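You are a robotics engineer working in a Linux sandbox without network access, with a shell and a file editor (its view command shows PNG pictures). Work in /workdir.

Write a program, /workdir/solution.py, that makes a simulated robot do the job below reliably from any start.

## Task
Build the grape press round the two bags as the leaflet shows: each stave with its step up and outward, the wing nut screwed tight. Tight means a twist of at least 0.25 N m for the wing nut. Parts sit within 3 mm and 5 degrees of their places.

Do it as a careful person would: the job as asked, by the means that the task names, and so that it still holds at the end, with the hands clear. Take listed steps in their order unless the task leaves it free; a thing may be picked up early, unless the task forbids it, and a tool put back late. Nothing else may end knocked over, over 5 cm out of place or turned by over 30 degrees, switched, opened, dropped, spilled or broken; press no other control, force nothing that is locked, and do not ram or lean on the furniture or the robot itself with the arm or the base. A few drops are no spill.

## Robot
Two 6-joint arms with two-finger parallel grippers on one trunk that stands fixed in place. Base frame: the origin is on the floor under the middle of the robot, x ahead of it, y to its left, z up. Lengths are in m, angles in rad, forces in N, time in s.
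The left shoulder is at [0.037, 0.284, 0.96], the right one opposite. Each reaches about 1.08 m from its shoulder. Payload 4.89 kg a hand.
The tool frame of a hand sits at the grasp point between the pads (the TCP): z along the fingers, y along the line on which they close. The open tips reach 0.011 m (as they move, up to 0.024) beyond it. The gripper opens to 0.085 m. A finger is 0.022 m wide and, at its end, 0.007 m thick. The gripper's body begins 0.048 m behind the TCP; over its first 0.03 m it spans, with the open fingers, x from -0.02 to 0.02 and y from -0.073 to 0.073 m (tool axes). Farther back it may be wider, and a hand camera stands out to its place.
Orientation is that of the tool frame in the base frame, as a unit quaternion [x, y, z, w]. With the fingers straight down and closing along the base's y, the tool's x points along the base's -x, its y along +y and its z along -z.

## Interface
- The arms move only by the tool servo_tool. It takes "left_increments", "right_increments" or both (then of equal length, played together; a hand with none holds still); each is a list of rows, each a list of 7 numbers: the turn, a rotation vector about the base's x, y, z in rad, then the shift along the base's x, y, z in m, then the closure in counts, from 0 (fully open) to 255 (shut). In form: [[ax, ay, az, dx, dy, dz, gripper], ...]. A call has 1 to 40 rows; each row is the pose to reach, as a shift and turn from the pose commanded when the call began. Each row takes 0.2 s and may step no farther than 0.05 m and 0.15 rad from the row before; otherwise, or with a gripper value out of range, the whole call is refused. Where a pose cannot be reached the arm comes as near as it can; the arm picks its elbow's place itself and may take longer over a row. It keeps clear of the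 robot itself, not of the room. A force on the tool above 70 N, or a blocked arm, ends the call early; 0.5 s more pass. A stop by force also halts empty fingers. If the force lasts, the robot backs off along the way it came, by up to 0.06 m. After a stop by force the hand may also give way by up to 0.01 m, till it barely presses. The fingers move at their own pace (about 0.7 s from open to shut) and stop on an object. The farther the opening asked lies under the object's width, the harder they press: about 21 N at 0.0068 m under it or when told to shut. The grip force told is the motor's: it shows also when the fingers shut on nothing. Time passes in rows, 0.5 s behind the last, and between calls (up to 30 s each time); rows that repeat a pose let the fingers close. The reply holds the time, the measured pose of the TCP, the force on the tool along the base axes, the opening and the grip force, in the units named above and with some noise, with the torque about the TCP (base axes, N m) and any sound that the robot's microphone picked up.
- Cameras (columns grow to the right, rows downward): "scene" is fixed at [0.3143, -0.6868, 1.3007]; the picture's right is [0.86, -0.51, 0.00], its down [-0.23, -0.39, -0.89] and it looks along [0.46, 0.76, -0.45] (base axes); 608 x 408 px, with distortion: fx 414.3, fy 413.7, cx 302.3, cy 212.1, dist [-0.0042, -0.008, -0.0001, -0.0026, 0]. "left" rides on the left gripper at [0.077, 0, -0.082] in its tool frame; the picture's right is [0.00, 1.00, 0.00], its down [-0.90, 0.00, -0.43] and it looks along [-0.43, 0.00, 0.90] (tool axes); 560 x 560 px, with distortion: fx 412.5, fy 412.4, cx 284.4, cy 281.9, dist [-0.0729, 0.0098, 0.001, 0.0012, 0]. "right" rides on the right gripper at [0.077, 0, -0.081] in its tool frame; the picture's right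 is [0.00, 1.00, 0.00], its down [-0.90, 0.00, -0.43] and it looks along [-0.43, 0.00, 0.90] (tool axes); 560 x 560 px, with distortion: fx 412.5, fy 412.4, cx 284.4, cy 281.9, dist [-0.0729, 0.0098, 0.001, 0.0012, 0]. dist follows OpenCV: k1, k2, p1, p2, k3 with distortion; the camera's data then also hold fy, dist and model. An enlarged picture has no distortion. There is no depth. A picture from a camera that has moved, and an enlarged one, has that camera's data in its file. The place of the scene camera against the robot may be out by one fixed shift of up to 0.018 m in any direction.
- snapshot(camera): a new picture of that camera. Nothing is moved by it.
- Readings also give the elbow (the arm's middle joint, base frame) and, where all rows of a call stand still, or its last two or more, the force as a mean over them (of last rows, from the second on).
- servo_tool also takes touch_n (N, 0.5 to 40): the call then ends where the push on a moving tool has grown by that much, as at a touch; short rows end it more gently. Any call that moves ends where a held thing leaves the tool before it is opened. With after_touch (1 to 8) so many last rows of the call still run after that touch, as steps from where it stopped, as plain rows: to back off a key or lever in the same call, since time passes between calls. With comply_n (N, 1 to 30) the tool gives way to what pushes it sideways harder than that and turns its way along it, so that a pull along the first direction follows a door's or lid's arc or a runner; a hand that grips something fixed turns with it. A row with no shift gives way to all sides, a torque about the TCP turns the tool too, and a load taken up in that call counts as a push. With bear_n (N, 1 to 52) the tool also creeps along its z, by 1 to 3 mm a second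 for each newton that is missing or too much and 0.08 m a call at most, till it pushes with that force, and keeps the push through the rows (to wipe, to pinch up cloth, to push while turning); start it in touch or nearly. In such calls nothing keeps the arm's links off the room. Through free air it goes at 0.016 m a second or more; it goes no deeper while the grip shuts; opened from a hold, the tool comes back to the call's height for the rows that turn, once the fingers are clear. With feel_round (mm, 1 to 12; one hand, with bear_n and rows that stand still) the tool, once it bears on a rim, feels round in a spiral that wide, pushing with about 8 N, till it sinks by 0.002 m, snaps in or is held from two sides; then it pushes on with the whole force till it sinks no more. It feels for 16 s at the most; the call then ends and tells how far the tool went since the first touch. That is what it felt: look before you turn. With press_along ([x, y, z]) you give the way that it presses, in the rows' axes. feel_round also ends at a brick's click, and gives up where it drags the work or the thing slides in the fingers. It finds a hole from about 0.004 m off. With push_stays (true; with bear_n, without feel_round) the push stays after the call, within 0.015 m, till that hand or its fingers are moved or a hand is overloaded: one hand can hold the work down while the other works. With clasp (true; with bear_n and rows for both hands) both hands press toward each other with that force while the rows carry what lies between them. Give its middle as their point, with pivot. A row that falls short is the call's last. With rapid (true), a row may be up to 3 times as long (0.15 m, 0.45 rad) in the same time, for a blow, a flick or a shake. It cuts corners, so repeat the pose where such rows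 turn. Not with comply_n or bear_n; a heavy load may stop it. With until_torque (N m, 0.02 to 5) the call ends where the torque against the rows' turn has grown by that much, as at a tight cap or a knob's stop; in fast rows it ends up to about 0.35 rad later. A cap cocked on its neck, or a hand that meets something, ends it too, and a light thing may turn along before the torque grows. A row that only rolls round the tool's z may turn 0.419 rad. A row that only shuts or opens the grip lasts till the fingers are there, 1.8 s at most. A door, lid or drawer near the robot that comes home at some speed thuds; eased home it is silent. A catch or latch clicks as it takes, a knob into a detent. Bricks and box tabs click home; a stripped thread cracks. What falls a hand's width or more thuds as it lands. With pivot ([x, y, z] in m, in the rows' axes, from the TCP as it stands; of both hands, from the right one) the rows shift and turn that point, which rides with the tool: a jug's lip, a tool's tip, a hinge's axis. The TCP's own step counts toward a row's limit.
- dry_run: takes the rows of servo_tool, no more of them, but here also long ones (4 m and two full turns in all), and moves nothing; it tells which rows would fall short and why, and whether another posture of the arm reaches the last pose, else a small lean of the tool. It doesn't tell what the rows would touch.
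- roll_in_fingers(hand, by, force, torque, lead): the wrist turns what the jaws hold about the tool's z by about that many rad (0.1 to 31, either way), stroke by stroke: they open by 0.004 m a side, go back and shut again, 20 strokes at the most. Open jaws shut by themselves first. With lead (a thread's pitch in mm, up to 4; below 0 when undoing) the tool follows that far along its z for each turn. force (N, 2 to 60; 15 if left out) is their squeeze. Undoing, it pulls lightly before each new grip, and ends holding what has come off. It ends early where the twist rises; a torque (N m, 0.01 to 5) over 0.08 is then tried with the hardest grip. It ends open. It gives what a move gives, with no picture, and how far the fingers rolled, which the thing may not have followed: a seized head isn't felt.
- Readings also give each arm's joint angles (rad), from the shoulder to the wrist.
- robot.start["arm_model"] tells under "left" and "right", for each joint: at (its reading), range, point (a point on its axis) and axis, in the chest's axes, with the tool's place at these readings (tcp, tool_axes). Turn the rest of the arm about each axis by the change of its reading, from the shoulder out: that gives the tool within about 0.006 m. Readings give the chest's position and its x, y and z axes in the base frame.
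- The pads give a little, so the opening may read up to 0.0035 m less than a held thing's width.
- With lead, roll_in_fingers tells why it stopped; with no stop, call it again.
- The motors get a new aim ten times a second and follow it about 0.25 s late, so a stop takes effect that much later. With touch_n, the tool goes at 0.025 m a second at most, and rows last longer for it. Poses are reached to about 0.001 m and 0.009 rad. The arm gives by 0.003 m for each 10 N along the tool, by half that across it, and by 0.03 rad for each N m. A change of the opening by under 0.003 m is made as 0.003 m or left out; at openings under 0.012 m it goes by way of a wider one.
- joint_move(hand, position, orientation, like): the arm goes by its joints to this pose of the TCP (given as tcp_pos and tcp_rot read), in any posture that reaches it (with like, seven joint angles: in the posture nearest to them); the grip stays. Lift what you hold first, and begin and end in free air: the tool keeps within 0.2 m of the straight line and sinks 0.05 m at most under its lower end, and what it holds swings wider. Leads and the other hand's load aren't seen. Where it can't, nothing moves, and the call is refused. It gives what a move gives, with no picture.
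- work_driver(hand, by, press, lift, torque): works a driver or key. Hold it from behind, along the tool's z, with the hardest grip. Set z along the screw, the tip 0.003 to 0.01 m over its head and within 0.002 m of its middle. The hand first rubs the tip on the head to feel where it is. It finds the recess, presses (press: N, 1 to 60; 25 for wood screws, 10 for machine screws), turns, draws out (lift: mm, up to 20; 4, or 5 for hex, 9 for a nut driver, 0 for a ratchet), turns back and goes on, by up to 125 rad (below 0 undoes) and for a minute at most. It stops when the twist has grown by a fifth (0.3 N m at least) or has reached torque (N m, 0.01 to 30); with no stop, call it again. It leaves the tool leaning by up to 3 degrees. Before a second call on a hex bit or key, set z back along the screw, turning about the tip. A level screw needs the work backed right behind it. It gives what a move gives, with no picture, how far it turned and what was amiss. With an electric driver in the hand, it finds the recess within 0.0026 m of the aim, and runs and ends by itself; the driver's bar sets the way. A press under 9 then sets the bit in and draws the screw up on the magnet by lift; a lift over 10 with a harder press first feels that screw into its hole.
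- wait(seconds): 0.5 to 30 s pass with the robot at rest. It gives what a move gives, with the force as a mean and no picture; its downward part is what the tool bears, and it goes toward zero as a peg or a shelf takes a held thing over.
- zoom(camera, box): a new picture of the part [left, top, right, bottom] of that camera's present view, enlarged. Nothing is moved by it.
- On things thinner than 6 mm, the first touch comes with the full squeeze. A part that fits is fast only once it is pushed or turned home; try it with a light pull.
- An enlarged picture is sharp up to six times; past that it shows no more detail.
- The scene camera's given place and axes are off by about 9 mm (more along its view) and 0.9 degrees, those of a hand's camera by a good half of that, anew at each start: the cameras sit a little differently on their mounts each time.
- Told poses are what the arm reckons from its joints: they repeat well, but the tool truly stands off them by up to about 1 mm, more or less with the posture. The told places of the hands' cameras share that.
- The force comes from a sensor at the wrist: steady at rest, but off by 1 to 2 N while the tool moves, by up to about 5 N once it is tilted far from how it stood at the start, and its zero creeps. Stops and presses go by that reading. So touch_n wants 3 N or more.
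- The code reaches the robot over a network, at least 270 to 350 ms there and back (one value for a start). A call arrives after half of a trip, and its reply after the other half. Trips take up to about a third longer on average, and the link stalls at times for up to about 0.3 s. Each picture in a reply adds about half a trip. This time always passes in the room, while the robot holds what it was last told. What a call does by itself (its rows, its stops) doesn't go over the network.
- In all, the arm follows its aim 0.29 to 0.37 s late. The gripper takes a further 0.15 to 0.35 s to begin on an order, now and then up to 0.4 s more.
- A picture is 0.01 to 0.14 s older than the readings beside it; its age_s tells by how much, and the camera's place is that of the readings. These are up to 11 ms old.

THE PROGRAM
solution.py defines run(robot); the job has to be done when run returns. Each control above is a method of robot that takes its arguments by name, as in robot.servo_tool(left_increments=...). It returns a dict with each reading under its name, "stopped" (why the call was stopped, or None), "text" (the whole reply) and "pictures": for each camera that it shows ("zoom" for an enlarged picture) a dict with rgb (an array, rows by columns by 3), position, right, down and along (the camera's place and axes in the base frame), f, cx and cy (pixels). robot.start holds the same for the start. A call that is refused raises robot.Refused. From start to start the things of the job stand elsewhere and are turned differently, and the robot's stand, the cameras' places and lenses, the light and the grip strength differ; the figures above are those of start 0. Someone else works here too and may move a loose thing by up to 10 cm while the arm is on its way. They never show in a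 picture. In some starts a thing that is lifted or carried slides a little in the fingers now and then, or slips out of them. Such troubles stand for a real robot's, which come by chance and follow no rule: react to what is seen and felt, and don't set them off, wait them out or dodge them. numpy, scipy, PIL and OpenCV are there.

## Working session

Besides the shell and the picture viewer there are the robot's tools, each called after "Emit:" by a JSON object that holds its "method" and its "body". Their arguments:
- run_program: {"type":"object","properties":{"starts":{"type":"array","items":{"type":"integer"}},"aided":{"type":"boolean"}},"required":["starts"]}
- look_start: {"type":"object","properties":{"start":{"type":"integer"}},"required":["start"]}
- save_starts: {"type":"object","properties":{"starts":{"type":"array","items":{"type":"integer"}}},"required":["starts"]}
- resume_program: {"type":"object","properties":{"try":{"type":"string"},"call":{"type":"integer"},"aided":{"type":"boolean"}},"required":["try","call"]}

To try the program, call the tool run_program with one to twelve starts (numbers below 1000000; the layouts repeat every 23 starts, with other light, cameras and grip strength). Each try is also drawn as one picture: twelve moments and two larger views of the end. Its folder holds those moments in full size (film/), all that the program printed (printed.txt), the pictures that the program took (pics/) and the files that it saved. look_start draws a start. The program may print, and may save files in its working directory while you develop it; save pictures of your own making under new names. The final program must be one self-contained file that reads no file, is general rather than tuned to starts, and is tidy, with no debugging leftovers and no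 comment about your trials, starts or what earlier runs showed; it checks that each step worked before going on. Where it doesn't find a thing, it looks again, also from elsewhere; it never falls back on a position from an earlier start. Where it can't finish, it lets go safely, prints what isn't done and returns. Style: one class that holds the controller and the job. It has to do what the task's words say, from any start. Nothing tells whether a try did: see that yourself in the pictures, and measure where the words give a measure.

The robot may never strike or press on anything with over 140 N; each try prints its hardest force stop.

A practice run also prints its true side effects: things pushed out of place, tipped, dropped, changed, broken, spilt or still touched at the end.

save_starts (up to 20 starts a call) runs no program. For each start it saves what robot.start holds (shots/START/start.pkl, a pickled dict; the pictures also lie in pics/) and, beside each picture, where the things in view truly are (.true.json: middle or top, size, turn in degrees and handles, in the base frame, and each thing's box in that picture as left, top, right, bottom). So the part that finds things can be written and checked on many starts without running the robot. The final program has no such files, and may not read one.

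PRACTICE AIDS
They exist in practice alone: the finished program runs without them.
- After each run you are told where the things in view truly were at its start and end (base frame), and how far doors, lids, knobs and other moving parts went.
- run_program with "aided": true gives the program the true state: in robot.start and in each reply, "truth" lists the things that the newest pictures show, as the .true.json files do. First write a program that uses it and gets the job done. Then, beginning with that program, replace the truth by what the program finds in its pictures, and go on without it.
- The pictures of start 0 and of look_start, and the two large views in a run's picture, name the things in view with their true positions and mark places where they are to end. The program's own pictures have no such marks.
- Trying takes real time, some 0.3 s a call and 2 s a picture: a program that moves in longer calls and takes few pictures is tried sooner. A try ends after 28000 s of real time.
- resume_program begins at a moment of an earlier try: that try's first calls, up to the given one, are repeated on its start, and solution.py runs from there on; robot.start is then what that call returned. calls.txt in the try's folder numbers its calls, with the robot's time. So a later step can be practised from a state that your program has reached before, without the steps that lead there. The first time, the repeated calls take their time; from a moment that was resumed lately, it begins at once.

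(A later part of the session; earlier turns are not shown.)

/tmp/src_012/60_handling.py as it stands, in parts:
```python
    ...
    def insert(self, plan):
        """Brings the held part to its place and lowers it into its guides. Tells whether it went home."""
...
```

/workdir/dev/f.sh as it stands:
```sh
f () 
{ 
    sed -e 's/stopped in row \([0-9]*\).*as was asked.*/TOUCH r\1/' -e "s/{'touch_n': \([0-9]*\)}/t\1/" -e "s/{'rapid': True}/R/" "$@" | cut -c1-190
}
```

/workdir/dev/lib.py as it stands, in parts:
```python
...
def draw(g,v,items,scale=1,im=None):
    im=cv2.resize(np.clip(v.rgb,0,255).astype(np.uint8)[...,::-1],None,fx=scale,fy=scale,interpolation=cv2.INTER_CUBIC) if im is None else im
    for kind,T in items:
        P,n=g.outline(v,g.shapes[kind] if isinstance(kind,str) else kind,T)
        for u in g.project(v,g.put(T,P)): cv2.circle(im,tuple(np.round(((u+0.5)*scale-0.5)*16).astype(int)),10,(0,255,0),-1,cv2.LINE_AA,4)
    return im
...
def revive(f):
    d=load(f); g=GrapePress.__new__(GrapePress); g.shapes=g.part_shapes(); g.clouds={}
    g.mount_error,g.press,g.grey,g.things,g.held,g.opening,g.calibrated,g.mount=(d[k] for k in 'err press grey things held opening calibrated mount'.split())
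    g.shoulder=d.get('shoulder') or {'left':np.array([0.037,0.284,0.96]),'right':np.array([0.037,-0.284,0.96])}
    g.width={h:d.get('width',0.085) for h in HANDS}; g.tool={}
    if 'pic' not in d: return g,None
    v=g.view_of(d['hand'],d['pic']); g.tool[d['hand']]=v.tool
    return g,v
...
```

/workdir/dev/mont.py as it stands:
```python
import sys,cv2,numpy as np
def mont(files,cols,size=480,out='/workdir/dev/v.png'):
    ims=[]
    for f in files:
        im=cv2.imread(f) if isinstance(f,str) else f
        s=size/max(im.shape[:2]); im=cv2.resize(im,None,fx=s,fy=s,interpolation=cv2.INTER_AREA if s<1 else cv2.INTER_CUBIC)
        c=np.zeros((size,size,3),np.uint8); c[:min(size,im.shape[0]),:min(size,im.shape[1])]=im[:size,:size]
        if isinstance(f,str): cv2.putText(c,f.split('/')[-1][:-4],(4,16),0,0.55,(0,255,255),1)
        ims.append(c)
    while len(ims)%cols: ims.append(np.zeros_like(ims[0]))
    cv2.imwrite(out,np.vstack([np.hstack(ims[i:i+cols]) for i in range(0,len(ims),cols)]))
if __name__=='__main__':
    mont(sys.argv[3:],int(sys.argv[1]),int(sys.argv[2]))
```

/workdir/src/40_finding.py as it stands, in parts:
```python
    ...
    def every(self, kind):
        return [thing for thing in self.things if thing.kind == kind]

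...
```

```bash
cd /workdir; . dev/f.sh; f runs/012_start6/log.txt | tr -s ' ' | awk '/^TAKE/{n++} n==2||(n==3&&/TAKE|took/)' | cut -c1-200; echo;  f runs/012_start8/log.txt | tr -s ' ' | grep 'TAKE.*bag\|FOUND' | cut -c1-120; f runs/012_start2/log.txt | tr -s ' ' | grep 'TAKE.*bag' | cut -c1-120; grep -h 'held thing' runs/012*/log.txt | cut -c100-420; rm -f dev/v.png; python3 - <<'E'
import sys,re; sys.path.insert(0,'dev')
from lib import *
from mont import mont
ims=[]
for s,ns in ((8,(29,32,43,44)),):
    for f in sorted(glob.glob(f'runs/012_start{s}/v*.pkl')):
        n=int(f[-7:-4])
        if n in (29,32,44,45): g,v=revive(f); ims.append(draw(g,v,[('bag',t.pose) for t in g.every('bag')])); print(n)
mont(ims,3,560)
E
```

```text
TAKE #30 bag [ 962. -110.] right cost 8.4 bite [ 29. -24. 56.] lean 10 slant -7 to d[ 0. 0. 34.] r[ 0. 0. 180.]
 #31 59.1s r R z124.8 miss [ 0.2 0.2 -0. ] [-0.3 0.4 0.1] F [-0.1 0. 1. ] T [ 1. 2. -3.] w59.3 
 #33 63.2s r t6 z66.9 miss [ 0.3 -0.3 -0.9] [ 0. 0. -0.] F [-0.3 -0.6 1.1] T [12. -2. 0.] w59.3 
 #34 65.5s r z67.1 F [-0.1 0.2 1. ] T [ 5. 1. -1.] w41.4 
 #35 67.2s r z96.8 miss [-0.2 -0.2 -0.3] [ 0.1 -0.1 0. ] F [-0.5 0.1 -1.7] T [ 4. -5. -3.] w41.0 
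 took True moved d[ 1.9 -0.3 -0. ] r[-0. 0. 1.5] support 0.68
 #36 69.0s r R z261.2 miss [158.4 -75.4 -1. ] [ 1.6 -10.2 23.7] F [-0.2 -0.6 0.4] T [10. -4. 0.] w4.9 stopped in row 5 (right hand): the held thing left the tool; the commanded pose is
 #37 71.5s r z260.9 miss [-0.1 0. -0.3] [ 0. 0. -0.] F [-0.1 -0.4 0.4] T [ 8. -3. -4.] w84.7 
 #38 74.1s l R z390.3 miss [-0.6 -0.2 0.3] [ 0. -0.3 0. ] F [ 0.1 0. -0.5] T [0. 1. 0.] w85.1 
 #38 74.1s r R z390.8 miss [ 0.1 -0.3 0.8] [-0.1 -0.1 0.2] F [-0.2 -0.1 0.4] T [ 4. -3. -3.] w84.7 
 #41 77.4s l R z390.1 miss [0.2 0.3 0.1] [-0.1 0.2 0. ] F [ 0.4 -0.6 -0.2] T [8. 5. 0.] w85.1 
 #41 77.4s r R z389.9 miss [ 0.8 0.1 -0.1] [ 0. 0.3 -0.2] F [-0.7 0.3 -0.1] T [ -3. -10. -3.] w84.7 
FOUND #43 {'rack': 2, 'board': 2, 'block': 1, 'bag': 2, 'hoop': 1, 'nut': 1, 'stave': 12}
TAKE #43 bag [968. -49.] left cost 9.0 bite [ 29. -24. 56.] lean 23 slant 0 to d[ 0. 0. 34.] r[ 0. 0. 180.]
 took True moved d[ 0.2 2.3 -0. ] r[-0. 0. -0.9] support 0.75

FOUND #18 {'rack': 2, 'board': 2, 'block': 1, 'bag': 2, 'hoop': 1, 'nut': 1, 'stave': 12}
TAKE #18 bag [1015. -400.] right cost 10.4 bite [29. -0. 56.] lean 14 slant -0 to d[-108.8 -330.1 0. ] r[ 0. 0. 90.1]
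TAKE #30 bag [ 681. -280.] right cost 6.1 bite [ 29. -24. 56.] lean 7 slant 0 to d[ 0. 0. 34.] r[0. 0. 0.]
FOUND #41 {'rack': 2, 'board': 2, 'block': 1, 'bag': 2, 'hoop': 1, 'nut': 1, 'stave': 12}
TAKE #41 bag [ 680. -346.] right cost 6.1 bite [ 29. -24. 56.] lean 7 slant -0 to d[ 0. 0. 34.] r[0. 0. 0.]
TAKE #53 bag [1031. -63.] right cost 16.0 bite [29. 24. 56.] lean 31 slant -14 to d[ 0. 0. 34.] r[ 0. 0. 180.]
TAKE #18 bag [ 854. -389.] right cost 6.5 bite [ 29. -24. 56.] lean 7 slant 0 to d[ 0. 0. 34.] r[0. 0. 0.]
TAKE #30 bag [981. 22.] right cost 8.9 bite [29. 24. 56.] lean 23 slant -0 to d[ 0. 0. 34.] r[ 0. 0. 180.]
TAKE #38 bag [989. 81.] left cost 9.6 bite [29. 24. 56.] lean 16 slant 7 to d[ 0. 0. 34.] r[ 0. 0. 180.]
TAKE #50 bag [989. 79.] left cost 9.6 bite [29. 24. 56.] lean 16 slant 7 to d[ 0. 0. 34.] r[ 0. 0. 180.]
0.0 stopped in row 4 (left hand): the held thing left the tool; the commanded pose is now the measured one
] T [10. -4.  0.] w4.9 stopped in row 5 (right hand): the held thing left the tool; the commanded pose is now the measured one
32
```

View /workdir/dev/v.png

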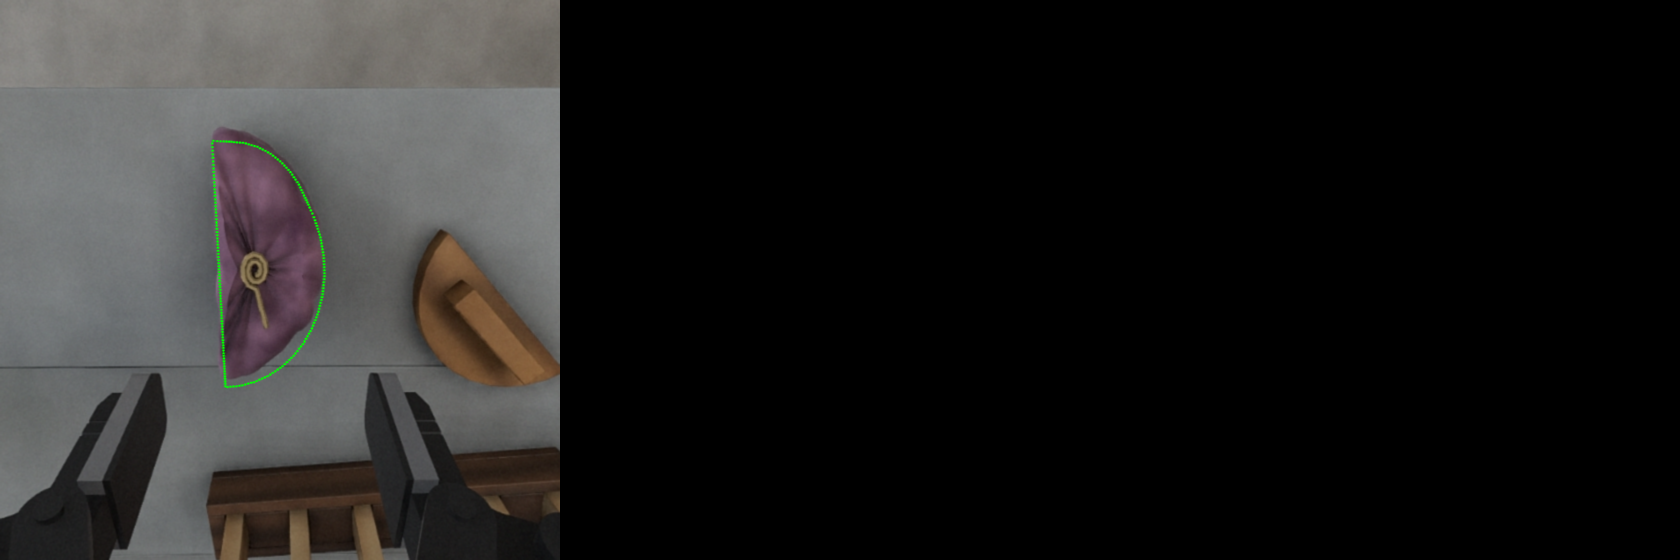

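```bash
cd /workdir; ls; ls src dev; wc -l src/*; cat src/00_head.py src/05_init.py src/10_geometry.py src/20_arm.py
```

```text
__pycache__
dev
pics
runs
shots
solution.py
src
start0
dev:
ba.py
bagba.py
base.py
col.py
col2.py
det.py
det2.py
dims.py
dims2.py
embed.py
f.sh
fitpress.py
fp2.py
geo.py
hooks.py
inhand.py
lib.py
m2.py
meas.py
mk.sh
mock.py
mont.py
off1.py
pl.py
rect.py
sheet.py
sheet_left.png
sheet_right.png
sheet_scene.png
state.py
t_exp.py
t_job.py
t_survey.py
tieba.py
tight.py
tp.py
v.png

src:
00_head.py
05_init.py
10_geometry.py
20_arm.py
30_pictures.py
40_finding.py
50_planning.py
60_handling.py
70_job.py
   52 src/00_head.py
   17 src/05_init.py
  120 src/10_geometry.py
  128 src/20_arm.py
  193 src/30_pictures.py
  206 src/40_finding.py
  137 src/50_planning.py
  172 src/60_handling.py
   62 src/70_job.py
 1087 total
"""Builds the grape press: bags, staves, hoop, boards, block and wing nut, in the leaflet's order.

Every part is known as a set of convex pieces. These serve to find it in the hand cameras'
pictures (colour first, then its outline), to plan grips that are in reach and clear of the rest,
and to see how it sits in the fingers and in the press. Poses are 4 x 4 matrices in the base frame.
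"""
from itertools import takewhile
from types import SimpleNamespace as Record

import cv2
import numpy as np
from numpy.linalg import inv, norm
from scipy.optimize import least_squares, linear_sum_assignment
from scipy.spatial import ConvexHull
from scipy.spatial.transform import Rotation

HANDS = ("left", "right")
TABLE = 0.74                          # height of the table top
AREA = (0.58, 1.16, -0.66, 0.78)      # where parts may lie: x from, x to, y from, y to

# The press, from the table up; its x axis points away from the spout.
FLOOR = 0.034
RING_TOP = 0.0535
SPINDLE_TOP = 0.181
THREAD_TOP = 0.170                    # where the nut comes to rest before it is turned
SOCKET_RADIUS = 0.061
BAG_TOP = FLOOR + 0.068
STEP_TOP = FLOOR + 0.084
STAVE_TOP = FLOOR + 0.108
BATTEN_TOP = BAG_TOP + 0.028
BLOCK_TOP = BATTEN_TOP + 0.030
STAVE_PITCH = 0.036                   # between the slots of a rack
RACK_FLOOR = 0.006
RACK_TOP = 0.0255
THREAD_PITCH = 0.002
TWIST = 0.25                          # that the nut needs, in N m

TRAVEL = TABLE + SPINDLE_TOP + 0.014  # nothing that travels hangs lower than this
FULL_REACH = 0.808                    # from shoulder to wrist, with the elbow still a little bent
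FULL_ROLL = 2.95                      # of the last joint, either way
OPEN = 0.085
RELEASE = 0.005                       # how much wider than a part the fingers open to let it go
LEANS = np.radians([0] + [side * lean for lean in (4, 7, 10, 14, 18, 23, 28, 34, 40, 46) for side in (1, -1)])

COUNT = {"rack": 2, "board": 2, "block": 1, "bag": 2, "hoop": 1, "nut": 1, "stave": 12}
ENTRY = {"bag": RING_TOP, "stave": RING_TOP, "hoop": STAVE_TOP, "board": STAVE_TOP,
         "block": SPINDLE_TOP, "nut": SPINDLE_TOP}      # where a part's foot meets its guides
COLOUR = {"press": "red", "nut": "red", "bag": "purple", "hoop": "black",
          "stave": "wood", "board": "wood", "block": "wood", "rack": "wood"}


class GrapePress:
    def __init__(self, robot):
        self.robot = robot
        self.shapes = self.part_shapes()
        self.tool, self.width, self.reading = {}, {}, None
        self.note(robot.start)
        self.opening = dict.fromkeys(HANDS, OPEN)           # as ordered
        self.held = dict.fromkeys(HANDS)                    # the part in a hand, and its pose in the tool frame
        self.shoulder = {hand: np.add(robot.start["chest position"], robot.start["arm_model"][hand]["point"][0])
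                         for hand in HANDS}
        self.mount = {hand: inv(self.tool[hand]) @ self.told_camera(robot.start["pictures"][hand]) for hand in HANDS}
        self.mount_error = {hand: np.eye(4) for hand in HANDS}
        self.calibrated = set()
        self.grey = {}
        self.clouds = {}
        self.press = {}                                     # its pose as each arm reckons it
        self.things = []                                    # all else on the table

    # ------------------------------------------------------------------ geometry

    @staticmethod
    def pose(at=(0, 0, 0), yaw=0.0, turn=None):
        """A pose from a position and a yaw, or a rotation vector."""
        T = np.eye(4)
        T[:3, :3] = cv2.Rodrigues(np.array((0, 0, yaw) if turn is None else turn, float))[0]
        T[:3, 3] = at
        return T

    @staticmethod
    def put(T, points):
        return np.asarray(points, float) @ T[:3, :3].T + T[:3, 3]

    @staticmethod
    def turn_of(T):
        return Rotation.from_matrix(T[:3, :3]).as_rotvec()

    @staticmethod
    def yaw_of(T):
        return np.arctan2(T[1, 0], T[0, 0])

    @staticmethod
    def wrap(angle):
        return (angle + np.pi) % (2 * np.pi) - np.pi

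    @staticmethod
    def prism(outline, low, high):
        """Corners of an upright prism, from measures in mm."""
        return np.array([(x, y, z) for z in (low, high) for x, y in outline]) / 1000

    @classmethod
    def box(cls, xs, ys, zs):
        return cls.prism([(x, y) for x in xs for y in ys], *zs)

    @staticmethod
    def arc(radius, corners, half=np.pi):
        angles = np.linspace(-half, half, corners + 1)
        return np.c_[radius * np.cos(angles), radius * np.sin(angles)]

    @classmethod
    def part_shapes(cls):
        """Convex pieces of each kind of thing. Bags and boards have their origin on the press's axis."""
        prism, box, arc = cls.prism, cls.box, cls.arc

        def segment(radius, flat):
            return arc(radius, 16, np.arccos(flat / radius))

        inner, outer = arc(64.2, 36), arc(66.7, 36)
        spout = prism(arc(6, 12), -117, -90)[:, [2, 0, 1]] + (0, 0, 0.035)
        wing = np.r_[box((-4, 4), (15, 26.5), (12, 30.5)), box((-2, 2), (13, 29), (12, 30.5)),
                     box((-2, 2), (15, 26.5), (9.5, 33))]
        sack = arc(1, 20, np.pi / 2)
        feet = [cls.put(cls.pose(yaw=k * 2 * np.pi / 3), box((70, 122), (-11, 11), (0, 4))) for k in range(3)]
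        return {
            "press": [np.r_[prism(arc(96, 48), 32, 47.4), prism(arc(90, 48), 27, 32)],
                      cls.put(cls.pose(yaw=np.pi / 12), prism(arc(72, 12), 30, RING_TOP * 1000)),
                      prism(arc(7, 12), 30, SPINDLE_TOP * 1000), spout] + feet,
            "bag": [np.r_[prism(sack * (38.3, 46.6) + (10.4, 0), 3.5, 62), prism(sack * (36, 45) + (11, 0), 1, 64.6),
                          prism(sack * (20, 25) + (13, 0), 0, 66.6)]],
            "tie": [prism(arc(4.7, 16) + (24, 0), 64.7, 68.2),
                    prism(np.r_[arc(0.75, 6) + (24.3, -6.3), arc(0.75, 6) + (28.3, -21.3)], 66.4, 67.2)],
            "stave": [box((-5, 5), (-12.5, 12.5), (0, 84)),
                      np.r_[box((-5, 1), (-12.5, 12.5), (84, 103)), box((-5, -2), (-12.5, 12.5), (103, 108))]],
            "rack": [box((-21, 21), (-104.7, 104.7), (0, 25.5))],
            "hoop": [prism(np.r_[inner[k:k + 2], outer[k:k + 2]], 0, 15.5) for k in range(36)]
                    + [box((-5.8, 5.8), (side * 66, side * 89.6), (0.5, 15)) for side in (-1, 1)],
            "board": [prism(segment(53.4, 8.8), 0, 11.6), box((18, 30), (-30, 30), (11.6, 27.4))],
            "block": [prism(arc(29, 32), 0, 30)],
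            "nut": [prism(arc(20, 24), 0, 4.7), prism(arc(14, 24), 4.7, 26)] + [wing, wing * (1, -1, 1)],
        }

    @staticmethod
    def tip(width):
        """How far the finger tips reach beyond the tool's centre point at this opening."""
        return np.sqrt(0.0575 ** 2 - (width / 2 - 0.0055) ** 2) - 0.033

    @classmethod
    def hand_shape(cls, width):
        """Convex pieces of the hand at this opening, in the tool frame; the two pads come first."""
        box, y, z = cls.box, width * 500, cls.tip(width) * 1000
        elbow_y, elbow_z = np.interp(y, (0, 20, 42.5), (56, 62, 63)), np.interp(y, (0, 20, 42.5), (-63, -74, -87))
        knuckle = box((-14.5, 14.5), (y + 1, y + 14), (z - 50, z - 38))
        joint = box((-14.5, 14.5), (y + 19, y + 31), (z - 57, z - 45))
        finger = [box((-11, 11), (y, y + 7.5), (z - 38, z)),
                  box((-7.5, 7.5), (y + 7, y + 13), (z - 38, z - 6)), np.r_[knuckle, joint],
                  np.r_[knuckle, box((-19.5, 19.5), (7, 20), (-84, -62))],
                  np.r_[joint, box((-14, 14), (elbow_y - 24, elbow_y + 7), (elbow_z - 7, elbow_z + 6))]]
        return [piece * (1, side, 1) for piece in finger for side in (1, -1)] + [
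            np.r_[box((-18, 18), (-23, 23), (-60, -48)), box((-21, 21), (-44, 44), (-105, -76))],
            cls.prism(cls.arc(41, 12), -200, -92), cls.prism(cls.arc(62, 12), -300, -185),
            box((-57, -28), (-18, 18), (-130, -88)), box((35, 102), (-16, 16), (-130, -84))]

    @staticmethod
    def surface(piece, step):
        """Points spread over the faces of a convex piece, its corners among them."""
        points = [piece]
        for a, b, c in piece[ConvexHull(piece).simplices]:
            count = int(max(norm(b - a), norm(c - a), norm(c - b)) / step) + 1
            u, v = np.mgrid[:count + 1, :count + 1]
            points.append(a + (np.outer(u[u + v <= count], b - a) + np.outer(v[u + v <= count], c - a)) / count)
        points = np.vstack(points)
        return np.vstack([piece, points[np.unique(np.round(points / step), axis=0, return_index=True)[1]]])

    @staticmethod
    def walls(pieces):
        """Pieces as they hinder a hand that comes from above: the lines round each one's plan, and its top."""
        return [(ConvexHull(piece[:, :2]).equations, piece[:, 2].max()) for piece in pieces]

    @staticmethod
    def room(points, walls):
        """The least level distance from the points to what stands higher than they are; below zero if they meet."""
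        points = points[np.argsort(points[:, 2])]
        room = 0.05
        for lines, top in walls:
            lower = points[:np.searchsorted(points[:, 2], top + 0.0004), :2]
            if len(lower):
                room = min(room, (lines[:, :2] @ lower.T + lines[:, 2:]).max(axis=0).min())
        return room

    # ------------------------------------------------------------------ the arms

    def note(self, reading):
        self.reading = reading
        for hand in HANDS:
            turn = Rotation.from_quat(reading[hand + "_tcp_rot"]).as_rotvec()
            self.tool[hand] = self.pose(reading[hand + "_tcp_pos"], turn=turn)
            self.width[hand] = max(reading[hand + "_width"], 0.0)
        return reading

    @classmethod
    def tool_pose(cls, at, yaw=0.0, lean=(0, 0)):
        """Fingers down and the camera on the robot's side, turned by yaw, then leant by a level rotation vector."""
        return cls.pose(at, turn=(*lean, 0)) @ cls.pose(yaw=yaw) @ np.diag([-1.0, 1, -1, 1])

    def posture(self, hand, T):
        """The distance from shoulder to wrist and the last joint's roll that a tool pose takes, and the arm's heading."""
        axis = T[..., :3, 2]
        wrist = T[..., :3, 3] - 0.242 * axis - self.shoulder[hand]
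        aside = np.arcsin(0.134 / np.maximum(norm(wrist[..., :2], axis=-1), 0.2))
        heading = np.arctan2(wrist[..., 1], wrist[..., 0]) + (aside if hand == "left" else -aside)
        ahead = np.stack([np.cos(heading), np.sin(heading), 0 * heading], axis=-1)
        link = np.cross(axis, np.cross((0, 0, 1), ahead))
        link /= norm(link, axis=-1, keepdims=True)
        wrist = wrist - 0.1 * link
        roll = np.arctan2(-(link * T[..., :3, 1]).sum(-1), -(link * T[..., :3, 0]).sum(-1))
        return np.hypot((wrist * ahead).sum(-1), wrist[..., 2]), roll, heading

    def reaches(self, hand, T, spare=0.0):
        stretch, roll, _ = self.posture(hand, T)
        return (stretch < FULL_REACH - spare) & (abs(roll) < FULL_ROLL)

    def lowest(self, hand):
        """Points in the tool frame that may hang lowest: the pads, the camera and what is held."""
        pieces = self.hand_shape(self.width[hand])
        points = pieces[:4] + pieces[-2:]
        if self.held[hand]:
            points.append(self.put(self.held[hand].seat, np.vstack(self.shapes[self.held[hand].part.kind])))
        return np.vstack(points)

    def within_reach(self, hand, T, points):
        """The pose, leant away from the shoulder about its lowest point as far as the arm's length asks."""
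        leant = T
        for angle in np.arange(0.01, 0.8, 0.01):
            stretch, _, heading = self.posture(hand, leant)
            if stretch <= FULL_REACH:
                break
            hanging = self.put(T, points)
            foot = hanging[hanging[:, 2] < hanging[:, 2].min() + 0.004].mean(axis=0)
            leant = self.pose(foot, turn=angle * np.array([np.sin(heading), -np.cos(heading), 0])) @ self.pose(-foot) @ T
            leant[2, 3] += max(0, hanging[:, 2].min() - self.put(leant, points)[:, 2].min() - 0.002)
        return leant

    def raised(self, hand, T, level=TRAVEL):
        """The pose moved up, where need be, till nothing on the hand hangs below that level."""
        return self.above(T, max(0, level - self.put(T, self.lowest(hand))[:, 2].min()))

    def way(self, hand, goals, step, turn=0.1, start=None):
        """Poses from the present one through the goals, the wrist rolling within its range."""
        def numbers(T):
            swing = np.cross((0, 0, -1), T[:3, 2])
            lean = swing * np.arccos(np.clip(-T[2, 2], -1, 1)) / max(norm(swing), 1e-9)
            yaw = self.yaw_of(self.pose(turn=-lean) @ T @ np.diag([-1.0, 1, -1, 1]))
            _, roll, heading = self.posture(hand, T)
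            return np.r_[T[:3, 3], heading + roll + self.wrap(yaw - heading - roll), lean[:2]]

        poses, points, here = [], self.lowest(hand), numbers(self.tool[hand] if start is None else start)
        for goal in goals:
            there = numbers(goal)
            count = int(max(norm((there - here)[:3]) / step, norm((there - here)[3:]) / turn)) + 1
            for v in np.linspace(here, there, count + 1)[1:]:
                poses.append(self.within_reach(hand, self.tool_pose(v[:3], v[3], v[4:]), points))
            here = there
        return poses

    def play(self, ways, **options):
        """Runs the hands through their poses, together; a number among them sets a new opening."""
        longest = (0.14, 0.42) if options.get("rapid") else (0.048, 0.145)
        ways = {hand: list(way) for hand, way in ways.items()}
        while any(ways.values()):
            rows = {}
            for hand, way in ways.items():
                start, last, rows[hand] = self.tool[hand], np.zeros(6), []
                while way and len(rows[hand]) < 36:
                    goal = way.pop(0)
                    if np.isscalar(goal):
                        self.opening[hand], row = goal, last
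                    else:
                        turn = self.turn_of(goal @ inv(start))
                        other = turn * (1 - 2 * np.pi / max(norm(turn), 1e-9))
                        row = np.r_[min(turn, other, key=lambda t: norm(t - last[:3])), goal[:3, 3] - start[:3, 3]]
                    count = int(max(norm((row - last)[3:]) / longest[0], norm((row - last)[:3]) / longest[1])) + 1
                    rows[hand] += [[*map(float, r), self.closure(hand)] for r in np.linspace(last, row, count + 1)[1:]]
                    last = row
                    if norm(last[:3]) > 3.6:
                        break
            length = max(map(len, rows.values()))
            increments = {hand + "_increments": r + r[-1:] * (length - len(r)) for hand, r in rows.items() if r}
            if self.note(self.robot.servo_tool(**increments, **options))["stopped"]:
                break
        return self.reading["stopped"]

    def closure(self, hand):
        return int(round(255 * (1 - np.clip(self.opening[hand], 0, OPEN) / OPEN)))

    def travel(self, goals):
        """Brings hands to these poses by a way that clears the things on the table."""
        ways = {hand: [] for hand in goals}
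        for hand, goal in goals.items():
            corners = [self.tool[hand], self.raised(hand, self.tool[hand]), self.raised(hand, goal), goal]
            for start, end in zip(corners, corners[1:]):
                if not np.allclose(start, end, atol=1e-3):
                    leg = self.way(hand, [end], 0.055, 0.3, start)
                    ways[hand] += leg + leg[-1:]
        return self.play(ways, rapid=True)

    def parked(self, hand):
        return self.tool_pose((0.52, 0.40 if hand == "left" else -0.40, 1.10))

    def go(self, hand, goal):
        """Brings one hand to a pose while the other gets out of its way."""
        other = HANDS[hand == "left"]
        away = norm(self.tool[other][:3, 3] - self.parked(other)[:3, 3]) < 0.02
        return self.travel({hand: goal} if away else {hand: goal, other: self.parked(other)})

    def above(self, T, height):
        return self.pose((0, 0, height)) @ T
```

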